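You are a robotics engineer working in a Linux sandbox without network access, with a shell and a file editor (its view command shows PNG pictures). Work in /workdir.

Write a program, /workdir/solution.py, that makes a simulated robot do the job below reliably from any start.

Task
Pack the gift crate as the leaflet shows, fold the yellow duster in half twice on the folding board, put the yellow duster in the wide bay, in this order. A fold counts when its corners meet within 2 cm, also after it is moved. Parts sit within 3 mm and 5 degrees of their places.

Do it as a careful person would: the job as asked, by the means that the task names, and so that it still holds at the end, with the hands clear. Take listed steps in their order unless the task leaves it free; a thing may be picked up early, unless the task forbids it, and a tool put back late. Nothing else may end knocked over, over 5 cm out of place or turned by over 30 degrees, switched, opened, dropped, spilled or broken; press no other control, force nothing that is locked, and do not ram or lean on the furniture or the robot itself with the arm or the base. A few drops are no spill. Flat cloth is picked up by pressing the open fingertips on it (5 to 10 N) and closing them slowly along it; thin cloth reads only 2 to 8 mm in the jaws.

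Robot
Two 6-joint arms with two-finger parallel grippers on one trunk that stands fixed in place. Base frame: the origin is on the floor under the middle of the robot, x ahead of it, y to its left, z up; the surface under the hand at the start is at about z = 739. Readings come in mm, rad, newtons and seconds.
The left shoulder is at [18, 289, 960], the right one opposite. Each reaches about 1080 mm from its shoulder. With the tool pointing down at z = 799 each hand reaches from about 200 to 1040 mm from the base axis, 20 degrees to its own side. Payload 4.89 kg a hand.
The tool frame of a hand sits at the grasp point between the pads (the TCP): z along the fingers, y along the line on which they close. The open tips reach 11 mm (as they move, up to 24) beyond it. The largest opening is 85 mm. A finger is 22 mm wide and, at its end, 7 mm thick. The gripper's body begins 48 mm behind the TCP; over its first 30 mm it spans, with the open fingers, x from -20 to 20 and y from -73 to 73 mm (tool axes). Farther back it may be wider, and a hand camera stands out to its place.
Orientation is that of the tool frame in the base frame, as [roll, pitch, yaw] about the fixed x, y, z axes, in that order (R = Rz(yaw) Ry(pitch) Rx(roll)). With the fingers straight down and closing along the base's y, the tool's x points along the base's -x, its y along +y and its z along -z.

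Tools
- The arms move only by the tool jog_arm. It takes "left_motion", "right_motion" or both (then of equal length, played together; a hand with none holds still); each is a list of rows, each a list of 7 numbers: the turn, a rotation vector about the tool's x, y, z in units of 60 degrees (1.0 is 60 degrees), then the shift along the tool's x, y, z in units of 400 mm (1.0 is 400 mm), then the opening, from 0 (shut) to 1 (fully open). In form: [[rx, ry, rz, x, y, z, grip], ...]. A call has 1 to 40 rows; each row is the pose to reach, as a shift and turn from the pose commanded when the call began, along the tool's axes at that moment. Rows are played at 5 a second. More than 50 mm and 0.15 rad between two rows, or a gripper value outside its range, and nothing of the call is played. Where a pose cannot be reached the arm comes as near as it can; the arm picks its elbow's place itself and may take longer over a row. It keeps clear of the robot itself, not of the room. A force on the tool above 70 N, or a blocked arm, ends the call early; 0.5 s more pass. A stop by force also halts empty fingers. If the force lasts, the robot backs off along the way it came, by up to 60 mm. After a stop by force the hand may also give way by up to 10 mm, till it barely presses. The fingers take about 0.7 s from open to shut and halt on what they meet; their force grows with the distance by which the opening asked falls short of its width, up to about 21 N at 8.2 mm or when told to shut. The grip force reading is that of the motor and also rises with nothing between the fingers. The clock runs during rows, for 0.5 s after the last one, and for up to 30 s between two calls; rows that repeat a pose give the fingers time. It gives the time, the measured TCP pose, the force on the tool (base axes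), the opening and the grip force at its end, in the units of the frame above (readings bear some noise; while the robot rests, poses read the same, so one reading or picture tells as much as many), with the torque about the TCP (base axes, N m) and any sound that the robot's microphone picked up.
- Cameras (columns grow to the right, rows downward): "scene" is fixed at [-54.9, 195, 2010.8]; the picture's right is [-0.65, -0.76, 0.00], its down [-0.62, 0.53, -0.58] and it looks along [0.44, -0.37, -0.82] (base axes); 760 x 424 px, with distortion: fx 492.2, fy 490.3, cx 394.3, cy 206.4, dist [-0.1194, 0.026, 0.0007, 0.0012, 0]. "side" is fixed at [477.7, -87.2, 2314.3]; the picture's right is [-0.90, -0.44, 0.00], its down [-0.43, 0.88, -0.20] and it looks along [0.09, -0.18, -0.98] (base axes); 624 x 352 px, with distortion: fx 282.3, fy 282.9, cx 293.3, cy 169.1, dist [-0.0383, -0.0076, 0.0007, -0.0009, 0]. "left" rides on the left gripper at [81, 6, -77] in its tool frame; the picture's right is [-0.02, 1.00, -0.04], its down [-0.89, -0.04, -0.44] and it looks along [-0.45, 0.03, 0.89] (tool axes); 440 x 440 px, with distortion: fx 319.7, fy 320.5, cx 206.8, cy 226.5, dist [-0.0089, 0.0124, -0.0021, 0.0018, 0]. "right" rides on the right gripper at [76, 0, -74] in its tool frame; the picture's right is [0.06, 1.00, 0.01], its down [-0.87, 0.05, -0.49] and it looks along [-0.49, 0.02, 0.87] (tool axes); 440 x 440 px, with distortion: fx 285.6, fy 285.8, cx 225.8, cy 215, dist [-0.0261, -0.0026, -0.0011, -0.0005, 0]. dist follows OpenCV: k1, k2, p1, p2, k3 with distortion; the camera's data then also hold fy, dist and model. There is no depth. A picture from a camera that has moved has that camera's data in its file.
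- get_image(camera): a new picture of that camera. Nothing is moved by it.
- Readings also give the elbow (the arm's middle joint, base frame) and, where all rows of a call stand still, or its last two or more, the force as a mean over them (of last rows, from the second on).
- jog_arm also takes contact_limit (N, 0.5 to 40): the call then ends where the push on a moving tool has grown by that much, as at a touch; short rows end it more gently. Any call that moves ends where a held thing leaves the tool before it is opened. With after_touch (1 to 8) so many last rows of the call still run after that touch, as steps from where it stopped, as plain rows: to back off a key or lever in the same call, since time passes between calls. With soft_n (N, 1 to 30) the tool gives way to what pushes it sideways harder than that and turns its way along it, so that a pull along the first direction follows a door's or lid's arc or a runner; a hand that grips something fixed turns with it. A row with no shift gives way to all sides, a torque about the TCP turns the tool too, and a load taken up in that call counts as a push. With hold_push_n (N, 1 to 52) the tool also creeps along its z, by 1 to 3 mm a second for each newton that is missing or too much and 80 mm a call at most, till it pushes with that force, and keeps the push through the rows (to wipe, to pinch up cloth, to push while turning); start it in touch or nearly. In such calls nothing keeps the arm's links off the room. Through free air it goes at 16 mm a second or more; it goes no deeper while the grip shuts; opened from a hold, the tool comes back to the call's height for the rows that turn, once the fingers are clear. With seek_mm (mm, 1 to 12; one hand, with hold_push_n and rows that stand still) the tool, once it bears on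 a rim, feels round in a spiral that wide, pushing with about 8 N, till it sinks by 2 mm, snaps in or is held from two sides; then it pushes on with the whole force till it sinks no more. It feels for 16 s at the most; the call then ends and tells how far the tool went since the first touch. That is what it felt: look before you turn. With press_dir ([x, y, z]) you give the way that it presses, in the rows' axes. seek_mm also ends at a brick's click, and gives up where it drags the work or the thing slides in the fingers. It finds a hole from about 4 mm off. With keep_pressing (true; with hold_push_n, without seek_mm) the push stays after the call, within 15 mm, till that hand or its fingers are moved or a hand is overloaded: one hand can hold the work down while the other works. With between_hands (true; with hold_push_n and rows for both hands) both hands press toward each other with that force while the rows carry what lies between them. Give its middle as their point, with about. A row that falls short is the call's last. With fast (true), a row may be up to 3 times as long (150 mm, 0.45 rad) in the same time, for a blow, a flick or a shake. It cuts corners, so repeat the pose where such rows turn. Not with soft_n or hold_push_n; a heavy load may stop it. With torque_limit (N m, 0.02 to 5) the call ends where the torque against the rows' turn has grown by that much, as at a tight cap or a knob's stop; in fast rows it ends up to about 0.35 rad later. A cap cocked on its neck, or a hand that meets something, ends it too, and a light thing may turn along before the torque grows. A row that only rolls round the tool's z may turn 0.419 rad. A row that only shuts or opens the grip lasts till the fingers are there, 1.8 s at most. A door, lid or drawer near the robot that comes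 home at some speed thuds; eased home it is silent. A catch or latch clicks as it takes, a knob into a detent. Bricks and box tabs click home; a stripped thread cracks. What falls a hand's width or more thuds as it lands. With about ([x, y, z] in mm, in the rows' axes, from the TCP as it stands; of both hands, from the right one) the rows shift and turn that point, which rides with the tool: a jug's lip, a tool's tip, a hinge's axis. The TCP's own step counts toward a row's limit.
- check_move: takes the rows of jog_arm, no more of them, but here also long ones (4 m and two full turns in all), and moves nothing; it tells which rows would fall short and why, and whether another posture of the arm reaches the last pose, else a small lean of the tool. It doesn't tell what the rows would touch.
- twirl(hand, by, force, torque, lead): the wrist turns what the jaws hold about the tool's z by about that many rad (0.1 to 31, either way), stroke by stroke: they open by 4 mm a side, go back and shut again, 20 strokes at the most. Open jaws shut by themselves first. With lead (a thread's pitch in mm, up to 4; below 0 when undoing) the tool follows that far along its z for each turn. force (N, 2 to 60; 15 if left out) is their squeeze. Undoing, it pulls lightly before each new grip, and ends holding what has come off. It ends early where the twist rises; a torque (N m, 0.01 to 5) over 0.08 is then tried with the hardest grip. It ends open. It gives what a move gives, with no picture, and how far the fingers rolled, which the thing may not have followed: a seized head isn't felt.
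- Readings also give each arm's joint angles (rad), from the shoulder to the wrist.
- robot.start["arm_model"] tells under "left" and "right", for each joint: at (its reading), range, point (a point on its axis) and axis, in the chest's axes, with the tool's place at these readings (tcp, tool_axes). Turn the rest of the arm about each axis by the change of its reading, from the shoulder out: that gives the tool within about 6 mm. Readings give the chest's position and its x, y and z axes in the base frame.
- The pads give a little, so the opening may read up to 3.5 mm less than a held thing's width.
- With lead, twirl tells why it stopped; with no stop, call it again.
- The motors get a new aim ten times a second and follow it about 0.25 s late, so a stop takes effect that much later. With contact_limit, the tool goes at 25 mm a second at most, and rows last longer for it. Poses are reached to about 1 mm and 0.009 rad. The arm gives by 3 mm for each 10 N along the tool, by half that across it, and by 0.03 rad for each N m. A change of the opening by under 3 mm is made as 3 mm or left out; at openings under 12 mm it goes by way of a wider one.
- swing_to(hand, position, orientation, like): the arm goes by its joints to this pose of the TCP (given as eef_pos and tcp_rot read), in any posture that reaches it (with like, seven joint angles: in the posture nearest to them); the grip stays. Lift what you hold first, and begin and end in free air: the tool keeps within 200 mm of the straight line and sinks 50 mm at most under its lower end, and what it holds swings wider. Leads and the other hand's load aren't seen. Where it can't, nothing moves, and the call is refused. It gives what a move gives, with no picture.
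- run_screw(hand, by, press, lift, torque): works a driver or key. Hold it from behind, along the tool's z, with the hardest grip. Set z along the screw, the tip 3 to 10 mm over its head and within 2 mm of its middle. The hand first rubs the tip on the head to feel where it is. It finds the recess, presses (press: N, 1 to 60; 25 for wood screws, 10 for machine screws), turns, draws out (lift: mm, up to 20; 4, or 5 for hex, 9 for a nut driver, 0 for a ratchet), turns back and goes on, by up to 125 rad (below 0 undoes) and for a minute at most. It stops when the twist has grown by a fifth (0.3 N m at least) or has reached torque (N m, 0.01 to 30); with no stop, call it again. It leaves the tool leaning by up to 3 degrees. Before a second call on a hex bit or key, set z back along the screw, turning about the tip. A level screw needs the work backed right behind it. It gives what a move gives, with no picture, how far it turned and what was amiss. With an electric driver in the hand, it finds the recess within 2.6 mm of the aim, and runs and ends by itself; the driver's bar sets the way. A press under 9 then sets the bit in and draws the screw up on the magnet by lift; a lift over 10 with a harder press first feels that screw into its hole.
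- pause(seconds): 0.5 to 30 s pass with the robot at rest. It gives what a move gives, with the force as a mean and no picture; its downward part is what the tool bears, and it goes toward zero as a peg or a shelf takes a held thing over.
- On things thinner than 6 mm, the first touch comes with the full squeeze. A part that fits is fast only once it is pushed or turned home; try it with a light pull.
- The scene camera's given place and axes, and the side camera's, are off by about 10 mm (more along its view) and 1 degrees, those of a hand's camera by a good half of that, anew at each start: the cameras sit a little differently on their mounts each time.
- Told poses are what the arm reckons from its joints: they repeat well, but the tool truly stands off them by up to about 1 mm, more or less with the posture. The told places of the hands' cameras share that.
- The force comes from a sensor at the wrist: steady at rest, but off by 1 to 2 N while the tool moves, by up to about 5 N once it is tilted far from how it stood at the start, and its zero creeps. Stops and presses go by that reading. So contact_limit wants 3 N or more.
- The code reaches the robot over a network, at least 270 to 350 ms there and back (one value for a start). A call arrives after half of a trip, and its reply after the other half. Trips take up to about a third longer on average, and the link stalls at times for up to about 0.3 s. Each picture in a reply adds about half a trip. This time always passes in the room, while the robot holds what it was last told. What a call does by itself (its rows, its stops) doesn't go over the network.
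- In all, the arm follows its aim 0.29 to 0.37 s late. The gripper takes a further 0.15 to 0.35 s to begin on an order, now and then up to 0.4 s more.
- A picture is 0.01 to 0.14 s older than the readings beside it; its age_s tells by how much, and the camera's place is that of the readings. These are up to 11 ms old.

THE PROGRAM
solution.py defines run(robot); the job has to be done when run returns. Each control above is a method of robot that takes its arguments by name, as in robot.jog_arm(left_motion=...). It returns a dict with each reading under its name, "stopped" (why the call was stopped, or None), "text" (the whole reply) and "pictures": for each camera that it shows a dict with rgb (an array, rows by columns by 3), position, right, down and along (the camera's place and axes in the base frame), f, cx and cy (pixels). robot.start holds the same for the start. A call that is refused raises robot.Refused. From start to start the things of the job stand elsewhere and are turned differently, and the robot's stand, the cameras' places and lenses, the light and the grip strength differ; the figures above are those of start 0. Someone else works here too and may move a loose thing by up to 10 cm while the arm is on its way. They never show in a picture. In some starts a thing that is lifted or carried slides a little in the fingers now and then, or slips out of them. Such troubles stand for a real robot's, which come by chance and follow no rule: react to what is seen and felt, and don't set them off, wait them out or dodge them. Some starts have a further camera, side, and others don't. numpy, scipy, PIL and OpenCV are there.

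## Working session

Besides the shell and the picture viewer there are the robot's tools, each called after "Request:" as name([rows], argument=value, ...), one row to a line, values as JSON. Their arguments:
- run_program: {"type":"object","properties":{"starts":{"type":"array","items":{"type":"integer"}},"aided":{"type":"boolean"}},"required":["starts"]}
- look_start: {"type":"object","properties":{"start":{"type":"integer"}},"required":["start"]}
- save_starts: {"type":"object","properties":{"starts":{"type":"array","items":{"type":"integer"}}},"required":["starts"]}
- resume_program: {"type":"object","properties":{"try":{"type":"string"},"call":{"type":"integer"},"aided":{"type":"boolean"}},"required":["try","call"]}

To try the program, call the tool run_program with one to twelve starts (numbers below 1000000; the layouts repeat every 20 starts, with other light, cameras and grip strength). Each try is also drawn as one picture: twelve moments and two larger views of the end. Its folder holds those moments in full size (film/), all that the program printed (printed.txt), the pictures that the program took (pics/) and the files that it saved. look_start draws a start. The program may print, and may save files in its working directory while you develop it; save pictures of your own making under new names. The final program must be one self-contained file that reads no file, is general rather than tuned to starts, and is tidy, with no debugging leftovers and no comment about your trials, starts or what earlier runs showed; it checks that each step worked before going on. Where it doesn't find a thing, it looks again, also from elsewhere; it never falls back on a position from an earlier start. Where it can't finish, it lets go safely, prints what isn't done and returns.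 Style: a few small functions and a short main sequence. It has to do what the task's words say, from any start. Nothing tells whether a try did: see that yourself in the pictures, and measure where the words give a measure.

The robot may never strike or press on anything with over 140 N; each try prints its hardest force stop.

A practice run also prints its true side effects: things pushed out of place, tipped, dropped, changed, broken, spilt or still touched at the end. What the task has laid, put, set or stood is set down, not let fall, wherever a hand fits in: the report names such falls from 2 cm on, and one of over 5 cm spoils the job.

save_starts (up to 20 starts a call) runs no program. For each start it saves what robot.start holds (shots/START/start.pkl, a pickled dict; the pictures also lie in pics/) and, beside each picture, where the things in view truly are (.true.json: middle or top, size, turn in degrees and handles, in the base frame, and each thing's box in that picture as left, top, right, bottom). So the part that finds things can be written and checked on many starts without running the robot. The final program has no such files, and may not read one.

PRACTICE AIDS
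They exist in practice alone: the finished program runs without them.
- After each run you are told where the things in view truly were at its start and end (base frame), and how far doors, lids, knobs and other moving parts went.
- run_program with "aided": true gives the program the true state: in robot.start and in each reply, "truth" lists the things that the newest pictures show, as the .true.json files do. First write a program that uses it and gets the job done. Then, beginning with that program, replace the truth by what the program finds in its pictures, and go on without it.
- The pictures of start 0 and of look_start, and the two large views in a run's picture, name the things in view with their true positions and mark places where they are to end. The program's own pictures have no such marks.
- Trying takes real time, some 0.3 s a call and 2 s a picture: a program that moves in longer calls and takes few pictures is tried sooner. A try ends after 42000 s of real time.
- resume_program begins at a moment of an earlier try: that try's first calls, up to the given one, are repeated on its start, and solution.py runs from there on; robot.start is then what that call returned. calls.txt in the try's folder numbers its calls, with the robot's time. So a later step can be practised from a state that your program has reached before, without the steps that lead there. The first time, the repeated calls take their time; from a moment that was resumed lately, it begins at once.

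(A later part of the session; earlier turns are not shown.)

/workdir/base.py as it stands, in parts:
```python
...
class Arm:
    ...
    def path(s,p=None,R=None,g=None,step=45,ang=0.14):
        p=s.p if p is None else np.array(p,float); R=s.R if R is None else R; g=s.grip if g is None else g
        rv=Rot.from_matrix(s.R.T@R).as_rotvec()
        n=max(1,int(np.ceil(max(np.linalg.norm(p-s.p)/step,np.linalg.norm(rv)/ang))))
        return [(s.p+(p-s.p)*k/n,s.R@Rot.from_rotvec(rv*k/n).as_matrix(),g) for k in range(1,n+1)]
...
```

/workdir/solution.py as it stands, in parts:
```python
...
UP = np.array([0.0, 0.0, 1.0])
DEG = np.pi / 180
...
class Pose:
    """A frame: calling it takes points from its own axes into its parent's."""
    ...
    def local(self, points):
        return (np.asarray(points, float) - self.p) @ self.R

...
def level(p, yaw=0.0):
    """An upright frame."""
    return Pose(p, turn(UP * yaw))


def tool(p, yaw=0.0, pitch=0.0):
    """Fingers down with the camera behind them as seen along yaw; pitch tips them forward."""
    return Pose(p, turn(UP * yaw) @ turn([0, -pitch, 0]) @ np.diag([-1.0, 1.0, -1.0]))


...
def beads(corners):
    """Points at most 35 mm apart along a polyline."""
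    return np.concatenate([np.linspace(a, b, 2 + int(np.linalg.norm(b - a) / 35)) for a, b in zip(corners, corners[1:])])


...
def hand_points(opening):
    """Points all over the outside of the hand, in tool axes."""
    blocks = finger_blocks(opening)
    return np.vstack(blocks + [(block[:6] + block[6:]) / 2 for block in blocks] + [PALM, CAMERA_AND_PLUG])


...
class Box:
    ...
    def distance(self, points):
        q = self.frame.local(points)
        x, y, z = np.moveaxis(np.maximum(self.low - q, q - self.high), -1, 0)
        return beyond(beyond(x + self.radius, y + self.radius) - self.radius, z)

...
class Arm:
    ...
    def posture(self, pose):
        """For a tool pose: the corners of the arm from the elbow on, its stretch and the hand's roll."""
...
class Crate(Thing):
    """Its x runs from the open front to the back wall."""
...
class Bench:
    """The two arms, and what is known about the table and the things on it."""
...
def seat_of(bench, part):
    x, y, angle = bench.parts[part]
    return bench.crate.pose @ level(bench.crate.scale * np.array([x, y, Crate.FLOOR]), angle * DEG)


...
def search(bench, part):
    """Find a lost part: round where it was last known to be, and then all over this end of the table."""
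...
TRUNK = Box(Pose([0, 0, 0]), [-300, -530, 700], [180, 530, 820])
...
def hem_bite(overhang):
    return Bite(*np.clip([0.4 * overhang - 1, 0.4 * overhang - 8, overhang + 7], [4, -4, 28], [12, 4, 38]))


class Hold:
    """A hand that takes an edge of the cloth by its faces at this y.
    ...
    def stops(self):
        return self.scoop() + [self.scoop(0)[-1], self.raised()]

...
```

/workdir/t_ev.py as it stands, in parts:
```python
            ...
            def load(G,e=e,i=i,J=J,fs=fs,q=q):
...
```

```bash
cd /workdir && grep -E 'refused (left (94|86)|right)' runs/079_start162/notes.txt | sed -E 's/(left|right) hand would fall short: //; s/; another posture.*//' | cut -c1-170; grep -E 'refused left 87' runs/076_start122/notes.txt | sed -E 's/(left|right) hand would fall short: //; s/; another posture.*//' | cut -c1-170
```

```text
1339 refused right -105 30 15 40 row 17 (row 17: the arm would meet the robot's body; short by 6.0 mm and 0.0 rad
1339 refused right -105 30 15 40 False
1357 refused left 94 45 0 56 row 9, 10, 11, 12, 13, 25 (row 9: the arm would meet the other arm; short by 34.0 mm and 0.052 rad; no clear posture reaches the last pose fr
1357 refused left 94 45 0 56 row 9, 10, 11, 12, 13, 14, 24 (row 9: the arm would meet the other arm; short by 34.0 mm and 0.052 rad; no clear posture reaches the last pos
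1357 refused left 94 55 30 56 row 9, 10, 11, 12, 13, 14, 15, 16, 17, 18, 19, 20, 21, 22, 23, 24, 25 (row 9: the arm would meet the other arm; short by 34.0 mm and 0.052 r
1357 refused left 94 55 30 56 row 9, 10, 11, 12, 13, 14, 15, 16, 17, 18, 25 (row 9: the arm would meet the other arm; short by 34.0 mm and 0.052 rad; no clear posture rea
1357 refused left 94 45 0 48 row 9, 10, 11, 12, 13, 25 (row 9: the arm would meet the other arm; short by 34.0 mm and 0.052 rad; no clear posture reaches the last pose fr
1357 refused left 94 45 0 48 row 9, 10, 11, 12, 13, 14, 24 (row 9: the arm would meet the other arm; short by 34.0 mm and 0.052 rad; no clear posture reaches the last pos
1357 refused left 94 55 15 56 row 9, 10, 11, 12, 13, 14, 15, 17, 18, 25 (row 9: the arm would meet the other arm; short by 34.0 mm and 0.052 rad; no clear posture reaches
1357 refused left 94 55 15 56 row 9, 10, 11, 12, 13, 14, 15, 16, 17, 24 (row 9: the arm would meet the other arm; short by 34.0 mm and 0.052 rad; no clear posture reaches
1357 refused left 94 45 0 40 row 9, 10, 11, 12, 13, 25 (row 9: the arm would meet the other arm; short by 34.0 mm and 0.052 rad; no clear posture reaches the last pose fr
1357 refused left 94 45 0 40 row 9, 10, 11, 12, 13, 14, 24 (row 9: the arm would meet the other arm; short by 34.0 mm and 0.052 rad; no clear posture reaches the last pos
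1357 refused left 94 55 15 48 row 9, 10, 11, 12, 13, 14, 15, 17, 18, 25 (row 9: the arm would meet the other arm; short by 34.0 mm and 0.052 rad; no clear posture reaches
1357 refused left 94 55 15 48 row 9, 10, 11, 12, 13, 14, 15, 16, 17, 24 (row 9: the arm would meet the other arm; short by 34.0 mm and 0.052 rad; no clear posture reaches
1357 refused left 94 55 15 40 row 9, 10, 11, 12, 13, 14, 15, 17, 18, 25 (row 9: the arm would meet the other arm; short by 34.0 mm and 0.052 rad; no clear posture reaches
1357 refused left 94 55 15 40 row 9, 10, 11, 12, 13, 14, 15, 16, 17, 24 (row 9: the arm would meet the other arm; short by 34.0 mm and 0.052 rad; no clear posture reaches
1357 refused left 94 55 0 56 row 9, 10, 11, 12, 13, 14, 25 (row 9: the arm would meet the other arm; short by 34.0 mm and 0.052 rad; no clear posture reaches the last pos
1357 refused left 94 55 0 56 row 9, 10, 11, 12, 13, 14, 24 (row 9: the arm would meet the other arm; short by 34.0 mm and 0.052 rad; no clear posture reaches the last pos
1357 refused left 94 55 30 48 row 9, 10, 11, 12, 13, 14, 15, 16, 17, 18, 19, 20, 21, 22, 23, 24, 25 (row 9: the arm would meet the other arm; short by 34.0 mm and 0.052 r
1357 refused left 94 55 30 48 row 9, 10, 11, 12, 13, 14, 15, 16, 17, 18, 25 (row 9: the arm would meet the other arm; short by 34.0 mm and 0.052 rad; no clear posture rea
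1357 refused left 94 55 30 40 row 9, 10, 11, 12, 13, 14, 15, 16, 17, 18, 19, 20, 21, 22, 23, 24, 25 (row 9: the arm would meet the other arm; short by 34.0 mm and 0.052 r
1357 refused left 94 55 30 40 row 9, 10, 11, 12, 13, 14, 15, 16, 17, 18, 25 (row 9: the arm would meet the other arm; short by 34.0 mm and 0.052 rad; no clear posture rea
1357 refused left 94 55 0 48 row 9, 10, 11, 12, 13, 14, 25 (row 9: the arm would meet the other arm; short by 34.0 mm and 0.052 rad; no clear posture reaches the last pos
1357 refused left 94 55 0 48 row 9, 10, 11, 12, 13, 14, 24 (row 9: the arm would meet the other arm; short by 34.0 mm and 0.052 rad; no clear posture reaches the last pos
1357 refused left 94 55 0 40 row 9, 10, 11, 12, 13, 14, 25 (row 9: the arm would meet the other arm; short by 34.0 mm and 0.052 rad; no clear posture reaches the last pos
1357 refused left 94 55 0 40 row 9, 10, 11, 12, 13, 14, 24 (row 9: the arm would meet the other arm; short by 34.0 mm and 0.052 rad; no clear posture reaches the last pos
1714 refused right -110 30 15 40 row 17 (row 17: the arm would meet the robot's body; short by 6.0 mm and 0.0 rad
1714 refused right -110 30 15 40 False
1732 refused left 86 45 0 56 row 9, 10, 11, 12, 13, 17, 18, 19, 20, 21, 22, 23, 24, 25 (row 9: the arm would meet the other arm; short by 17.0 mm and 0.017 rad; no clear 
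1732 refused left 86 45 0 56 row 9, 10, 11, 12, 13, 16, 17, 18, 19, 20, 21, 22, 23, 24 (row 9: the arm would meet the other arm; short by 17.0 mm and 0.017 rad; no clear 
1732 refused left 86 45 0 48 row 9, 10, 11, 12, 13, 17, 18, 19, 20, 21, 22, 23, 24, 25 (row 9: the arm would meet the other arm; short by 17.0 mm and 0.017 rad; no clear 
1732 refused left 86 45 0 48 row 9, 10, 11, 12, 13, 16, 17, 18, 19, 20, 21, 22, 23, 24 (row 9: the arm would meet the other arm; short by 17.0 mm and 0.017 rad; no clear 
1732 refused left 86 55 15 56 row 9, 10, 11, 12, 13, 14, 25 (row 9: the arm would meet the other arm; short by 17.0 mm and 0.017 rad; no clear posture reaches the last po
1732 refused left 86 55 15 56 row 9, 10, 11, 12, 13, 14, 15, 25 (row 9: the arm would meet the other arm; short by 17.0 mm and 0.017 rad; no clear posture reaches the las
1732 refused left 86 55 30 56 row 9, 10, 11, 12, 13, 14, 15, 16, 17, 18, 19, 20, 21, 22, 23, 24, 25 (row 9: the arm would meet the other arm; short by 17.0 mm and 0.017 r
1732 refused left 86 55 30 56 row 9, 10, 11, 12, 13, 14, 15, 16, 25 (row 9: the arm would meet the other arm; short by 17.0 mm and 0.017 rad; no clear posture reaches the
1732 refused left 86 45 0 40 row 9, 10, 11, 12, 13, 17, 18, 19, 20, 25 (row 9: the arm would meet the other arm; short by 17.0 mm and 0.017 rad; no clear posture reaches 
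1732 refused left 86 45 0 40 row 9, 10, 11, 12, 13, 16, 17, 18, 19, 24 (row 9: the arm would meet the other arm; short by 17.0 mm and 0.017 rad; no clear posture reaches 
1732 refused left 86 55 15 48 row 9, 10, 11, 12, 13, 14, 25 (row 9: the arm would meet the other arm; short by 17.0 mm and 0.017 rad; no clear posture reaches the last po
1732 refused left 86 55 15 48 row 9, 10, 11, 12, 13, 14, 15, 25 (row 9: the arm would meet the other arm; short by 17.0 mm and 0.017 rad; no clear posture reaches the las
1732 refused left 86 55 15 40 row 9, 10, 11, 12, 13, 14, 25 (row 9: the arm would meet the other arm; short by 17.0 mm and 0.017 rad; no clear posture reaches the last po
1732 refused left 86 55 15 40 row 9, 10, 11, 12, 13, 14, 15, 25 (row 9: the arm would meet the other arm; short by 17.0 mm and 0.017 rad; no clear posture reaches the las
1732 refused left 86 55 0 56 row 9, 10, 11, 12, 13, 25 (row 9: the arm would meet the other arm; short by 17.0 mm and 0.017 rad; no clear posture reaches the last pose fr
1732 refused left 86 55 0 56 row 9, 10, 11, 12, 13, 24 (row 9: the arm would meet the other arm; short by 17.0 mm and 0.017 rad; no clear posture reaches the last pose fr
1732 refused left 86 55 0 48 row 9, 10, 11, 12, 13, 25 (row 9: the arm would meet the other arm; short by 17.0 mm and 0.017 rad; no clear posture reaches the last pose fr
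1732 refused left 86 55 0 48 row 9, 10, 11, 12, 13, 24 (row 9: the arm would meet the other arm; short by 17.0 mm and 0.017 rad; no clear posture reaches the last pose fr
1732 refused left 86 55 0 40 row 9, 10, 11, 12, 13, 25 (row 9: the arm would meet the other arm; short by 17.0 mm and 0.017 rad; no clear posture reaches the last pose fr
1732 refused left 86 55 0 40 row 9, 10, 11, 12, 13, 24 (row 9: the arm would meet the other arm; short by 17.0 mm and 0.017 rad; no clear posture reaches the last pose fr
1074 refused left 87 45 0 56 22 17 row 9, 10, 11, 12, 13, 17, 18, 19, 20, 21, 22, 23, 24, 25 (row 9: the arm would meet the other arm; short by 6.0 mm and 0.0 rad; no cle
1074 refused left 87 45 0 48 18 17 row 9, 10, 11, 12, 13, 17, 18, 19, 20, 21, 22, 23, 24, 25 (row 9: the arm would meet the other arm; short by 6.0 mm and 0.0 rad; no cle
1074 refused left 87 55 15 56 13 17 row 9, 10, 11, 12, 13, 14, 25 (row 9: the arm would meet the other arm; short by 6.0 mm and 0.0 rad; no clear posture reaches the last
1074 refused left 87 55 30 56 13 17 row 9, 10, 11, 12, 13, 14, 15, 16, 17, 18, 19, 20, 21, 22, 23, 24, 25 (row 9: the arm would meet the other arm; short by 6.0 mm and 0.
1074 refused left 87 45 0 40 17 17 row 9, 10, 11, 12, 13, 17, 18, 19, 20, 21, 25 (row 9: the arm would meet the other arm; short by 6.0 mm and 0.0 rad; no clear posture r
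1074 refused left 87 55 15 48 13 17 row 9, 10, 11, 12, 13, 14, 25 (row 9: the arm would meet the other arm; short by 6.0 mm and 0.0 rad; no clear posture reaches the last
1074 refused left 87 55 15 40 15 17 row 9, 10, 11, 12, 13, 14, 25 (row 9: the arm would meet the other arm; short by 6.0 mm and 0.0 rad; no clear posture reaches the last
1074 refused left 87 55 0 56 5 17 row 9, 10, 11, 12, 13, 25 (row 9: the arm would meet the other arm; short by 6.0 mm and 0.0 rad; no clear posture reaches the last pose 
1074 refused left 87 55 0 48 2 17 row 9, 10, 11, 12, 13, 25 (row 9: the arm would meet the other arm; short by 6.0 mm and 0.0 rad; no clear posture reaches the last pose 
1074 refused left 87 55 30 40 6 17 row 9, 10, 11, 12, 13, 14, 15, 16, 17, 18, 19, 20, 21, 22, 23, 24, 25 (row 9: the arm would meet the other arm; short by 6.0 mm and 0.0
1074 refused left 87 55 0 40 1 17 row 9, 10, 11, 12, 13, 25 (row 9: the arm would meet the other arm; short by 6.0 mm and 0.0 rad; no clear posture reaches the last pose 
1074 refused left 87 30 0 56 -99 False False
1074 refused left 87 30 0 48 -99 False False
1074 refused left 87 30 0 40 -99 False False
1074 refused left 87 30 15 56 -99 False False
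1074 refused left 87 30 15 48 -99 False False
1074 refused left 87 30 15 40 -99 False False
1074 refused left 87 30 30 56 -99 False False
1074 refused left 87 30 30 48 -99 False False
1074 refused left 87 30 30 40 -99 False False
1074 refused left 87 45 15 56 -99 False False
1074 refused left 87 45 15 48 -99 False False
1074 refused left 87 45 15 40 -99 False False
1074 refused left 87 45 30 56 -99 False False
1074 refused left 87 45 30 48 -99 False False
1074 refused left 87 45 30 40 -99 False False
1074 refused left 87 55 30 48 -99 False False
```

```bash
cd /workdir && cat > t_body.py <<'E'
import glob,pickle,re,sys,os
from solution import *
def bench_of(r):
    q=pickle.load(open(r+'/state.pkl','rb'))
    class Rb: start=q['start']
    b=Bench(Rb()); b.table=level(q['table'][:3],q['table'][3]); b.front=-204.5
    b.crate=Crate(); b.crate.pose=Pose(*q['crate'][:2]); b.crate.scale=q['crate'][2]
    for p in b.parts: p.scale=b.crate.scale; p.pose=seat_of(b,p); b.packed.append(p)
    b.left.rest = tool(b.table([-790, b.table.local(b.left.base)[1] + 400, 300]), 120 * DEG)
    return b
if __name__=='__main__':
  rows=[]
  for r in sorted(glob.glob('runs/07[6-9]_start*')):
    if not os.path.exists(r+'/state.pkl'): continue
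    s=int(r.split('start')[1]); b=None; seen=set()
    for l in open(r+'/notes.txt'):
        w=l.split()
        if len(w)>6 and w[2]=='left' and (w[1]=='hold' or (w[1]=='refused' and "robot's body" in l)):
            k=tuple(map(int,w[3:7]))
            if w[1]=='refused':
                rr=list(map(int,re.search(r'short: row ([\d, ]+) \(',l).group(1).split(',')))
            if (k,w[1]) in seen: continue
            seen.add((k,w[1])); b=b or bench_of(r)
            h=Hold(b,b.left,k[0],hem_bite(17),*k[1:]); d=[]
            for p in h.stops():
                c,st,_=b.left.posture(p); sp=beads(c[1:]); hp=p(hand_points(72))
                col=beads([b.left.base-160*UP,b.left.base])
                d.append([cdist(sp,col).min(),cdist(hp,col).min(),st,TRUNK.distance(sp).min()])
            d=np.array(d)
            if d[:,0].min()<260: rows.append((d[:,0].min().round(),s,k,w[1],d.min(0).round(),d[:,0].round()))
  for r in sorted(rows,key=lambda r:r[0]): print(*r)
E
python3 t_body.py | awk 'NR%1==0' | tail -70
```

```text
180.0 158 (143, 55, 15, 56) hold [180. 128. 180.  80.] [212. 180. 194. 193. 193. 193. 192. 288.]
181.0 123 (137, 45, 0, 56) hold [181.  99. 181.  71.] [206. 181. 190. 189. 189. 189. 190. 257.]
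181.0 146 (131, 45, 0, 56) hold [181. 239. 185.  94.] [252. 195. 195. 195. 194. 194. 181. 342.]
181.0 155 (152, 45, 0, 56) hold [181. 222. 184. 102.] [246. 192. 194. 193. 193. 193. 181. 333.]
181.0 162 (66, 55, 15, 56) refused [181.  93. 181.  74.] [197. 181. 197. 197. 196. 197. 202. 270.]
183.0 143 (88, 55, 0, 40) refused [183. 109. 183.  52.] [201. 183. 194. 194. 194. 194. 186. 250.]
184.0 143 (88, 55, 0, 48) refused [184.  96. 184.  47.] [201. 184. 190. 190. 189. 189. 185. 250.]
184.0 165 (101, 45, 0, 56) hold [184. 143. 184.  88.] [219. 184. 191. 191. 190. 190. 185. 288.]
185.0 122 (73, 55, 15, 48) refused [185. 103. 185.  80.] [202. 185. 198. 198. 199. 199. 201. 275.]
185.0 122 (73, 55, 15, 40) refused [185. 107. 185.  80.] [202. 185. 196. 197. 198. 199. 197. 275.]
185.0 143 (143, 45, 0, 56) hold [185. 102. 185.  75.] [210. 185. 194. 194. 193. 194. 195. 261.]
185.0 145 (100, 45, 0, 56) hold [185. 144. 185.  89.] [221. 185. 192. 192. 191. 191. 186. 289.]
185.0 150 (81, 45, 0, 56) hold [185. 171. 187. 108.] [230. 189. 194. 194. 193. 193. 185. 305.]
185.0 151 (110, 55, 30, 56) hold [185. 223. 185. 104.] [242. 185. 193. 193. 192. 192. 185. 335.]
185.0 165 (102, 45, 0, 56) hold [185. 144. 185.  89.] [220. 185. 192. 192. 191. 191. 186. 288.]
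186.0 122 (89, 45, 0, 56) refused [186.  94. 186.  91.] [206. 186. 195. 195. 194. 194. 197. 254.]
186.0 130 (81, 45, 0, 56) hold [186. 171. 187. 108.] [231. 189. 195. 195. 194. 194. 186. 306.]
186.0 142 (87, 45, 0, 56) hold [186.  95. 186.  91.] [207. 186. 195. 195. 194. 194. 197. 255.]
186.0 148 (135, 45, 0, 56) hold [186. 120. 186.  91.] [215. 186. 194. 193. 193. 193. 192. 274.]
187.0 122 (73, 55, 15, 56) refused [187.  98. 187.  80.] [202. 187. 204. 203. 203. 203. 209. 275.]
187.0 122 (89, 45, 0, 48) hold [187. 101. 187.  94.] [206. 187. 193. 192. 193. 193. 192. 254.]
187.0 122 (89, 45, 0, 48) refused [187. 101. 187.  94.] [206. 187. 193. 192. 193. 193. 192. 254.]
187.0 142 (88, 45, 0, 56) refused [187.  96. 187.  92.] [208. 187. 196. 196. 195. 196. 198. 256.]
187.0 154 (87, 45, 0, 56) hold [187. 169. 187. 105.] [233. 189. 196. 195. 194. 195. 187. 308.]
187.0 143 (144, 45, 0, 56) hold [187. 103. 187.  76.] [211. 187. 195. 195. 195. 195. 196. 262.]
187.0 162 (74, 55, 15, 48) refused [187. 104. 187.  82.] [204. 187. 200. 200. 200. 201. 203. 277.]
187.0 162 (74, 55, 15, 40) refused [187. 108. 187.  82.] [204. 187. 197. 199. 200. 201. 199. 277.]
188.0 142 (88, 45, 0, 48) hold [188. 103. 188.  95.] [208. 188. 194. 194. 194. 195. 193. 256.]
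188.0 152 (88, 45, 0, 56) hold [188. 157. 188.  98.] [226. 188. 195. 195. 194. 194. 188. 298.]
188.0 162 (75, 55, 15, 48) refused [188. 105. 188.  83.] [205. 188. 201. 201. 201. 202. 204. 278.]
188.0 162 (75, 55, 15, 40) refused [188. 109. 188.  83.] [205. 188. 198. 200. 201. 202. 200. 278.]
189.0 162 (74, 55, 15, 56) refused [189.  99. 189.  82.] [204. 189. 206. 205. 205. 205. 210. 277.]
189.0 168 (138, 45, 0, 56) hold [189. 122. 189.  94.] [218. 189. 197. 196. 196. 196. 195. 276.]
190.0 133 (49, 45, 0, 56) hold [190. 172. 190. 108.] [235. 192. 198. 198. 197. 197. 190. 310.]
190.0 153 (49, 45, 0, 56) hold [190. 171. 190. 108.] [235. 192. 198. 198. 197. 197. 190. 309.]
190.0 141 (142, 45, 0, 56) hold [190. 275. 201.  69.] [270. 209. 207. 206. 205. 205. 190. 363.]
190.0 162 (75, 55, 15, 56) refused [190. 100. 190.  83.] [205. 190. 207. 206. 206. 206. 212. 278.]
192.0 132 (92, 45, 0, 56) hold [192. 159. 192. 101.] [230. 192. 199. 199. 198. 198. 192. 301.]
194.0 145 (109, 45, 0, 56) hold [194. 148. 194.  96.] [228. 194. 201. 201. 200. 200. 195. 295.]
194.0 150 (90, 45, 0, 56) hold [194. 173. 195. 113.] [237. 196. 202. 202. 201. 201. 194. 311.]
195.0 132 (95, 45, 0, 56) hold [195. 160. 195. 103.] [232. 195. 202. 202. 201. 201. 195. 303.]
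197.0 142 (80, 55, 15, 56) hold [197. 106. 197.  89.] [211. 197. 214. 213. 213. 213. 219. 284.]
199.0 122 (101, 45, 0, 56) hold [199. 103. 199. 102.] [217. 199. 208. 208. 207. 207. 210. 264.]
202.0 125 (119, 45, 0, 56) hold [202. 152. 202. 102.] [234. 202. 209. 209. 208. 208. 203. 300.]
204.0 122 (89, 55, 15, 56) hold [204. 110. 204.  96.] [216. 204. 221. 220. 220. 220. 226. 289.]
204.0 154 (105, 45, 0, 56) hold [204. 175. 204. 115.] [247. 205. 212. 211. 211. 211. 204. 319.]
207.0 149 (151, 45, 0, 56) hold [207. 153. 207. 110.] [238. 207. 214. 214. 213. 213. 209. 303.]
210.0 130 (107, 45, 0, 56) hold [210. 180. 212. 125.] [250. 212. 218. 218. 217. 217. 210. 322.]
210.0 152 (111, 45, 0, 56) hold [210. 166. 210. 112.] [245. 210. 216. 216. 216. 215. 210. 313.]
211.0 149 (155, 45, 0, 56) hold [211. 156. 211. 114.] [242. 211. 218. 219. 218. 218. 214. 306.]
213.0 162 (66, 55, 0, 56) refused [213.  96. 213.  87.] [228. 213. 221. 221. 220. 220. 219. 270.]
214.0 162 (66, 55, 0, 40) refused [214. 113. 214.  89.] [228. 214. 223. 223. 223. 223. 218. 270.]
214.0 170 (113, 45, 0, 56) hold [214. 181. 216. 127.] [254. 216. 222. 222. 221. 221. 214. 325.]
215.0 162 (66, 55, 0, 48) refused [215. 103. 215.  90.] [228. 215. 221. 221. 220. 220. 219. 270.]
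218.0 160 (109, 45, 0, 56) hold [218. 268. 222. 103.] [288. 231. 231. 231. 230. 230. 218. 377.]
220.0 122 (73, 55, 0, 56) refused [220. 101. 220.  93.] [234. 220. 227. 227. 227. 227. 224. 275.]
221.0 122 (73, 55, 0, 40) refused [221. 117. 221.  95.] [234. 221. 230. 230. 229. 230. 225. 275.]
221.0 162 (74, 55, 0, 56) refused [221. 102. 222.  95.] [236. 221. 229. 229. 229. 229. 225. 277.]
222.0 122 (73, 55, 0, 48) refused [222. 108. 222.  96.] [234. 222. 227. 228. 227. 227. 226. 275.]
222.0 162 (75, 55, 0, 56) refused [222. 103. 223.  96.] [236. 222. 230. 230. 230. 230. 226. 278.]
223.0 162 (74, 55, 0, 48) refused [223. 109. 223.  98.] [236. 223. 229. 229. 228. 228. 227. 277.]
223.0 162 (74, 55, 0, 40) refused [223. 119. 223.  97.] [236. 223. 231. 231. 231. 231. 227. 277.]
224.0 140 (114, 45, 0, 56) hold [224. 268. 228. 109.] [292. 237. 237. 237. 235. 235. 224. 380.]
224.0 162 (75, 55, 0, 48) refused [224. 110. 224.  98.] [236. 224. 230. 230. 229. 229. 228. 278.]
224.0 162 (75, 55, 0, 40) refused [224. 119. 224.  98.] [236. 224. 232. 232. 232. 232. 228. 278.]
228.0 120 (122, 45, 0, 56) hold [228. 269. 232. 112.] [295. 241. 241. 241. 240. 240. 228. 383.]
231.0 147 (115, 45, 0, 56) hold [231. 313. 241.  98.] [314. 252. 249. 249. 248. 248. 231. 407.]
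231.0 147 (115, 45, 0, 56) hold [231. 313. 241.  99.] [315. 253. 250. 250. 248. 248. 231. 407.]
237.0 133 (99, 45, 0, 56) hold [237. 192. 237. 141.] [274. 237. 243. 243. 242. 242. 237. 342.]
238.0 153 (100, 45, 0, 56) hold [238. 192. 238. 142.] [275. 238. 245. 245. 244. 244. 239. 343.]
```

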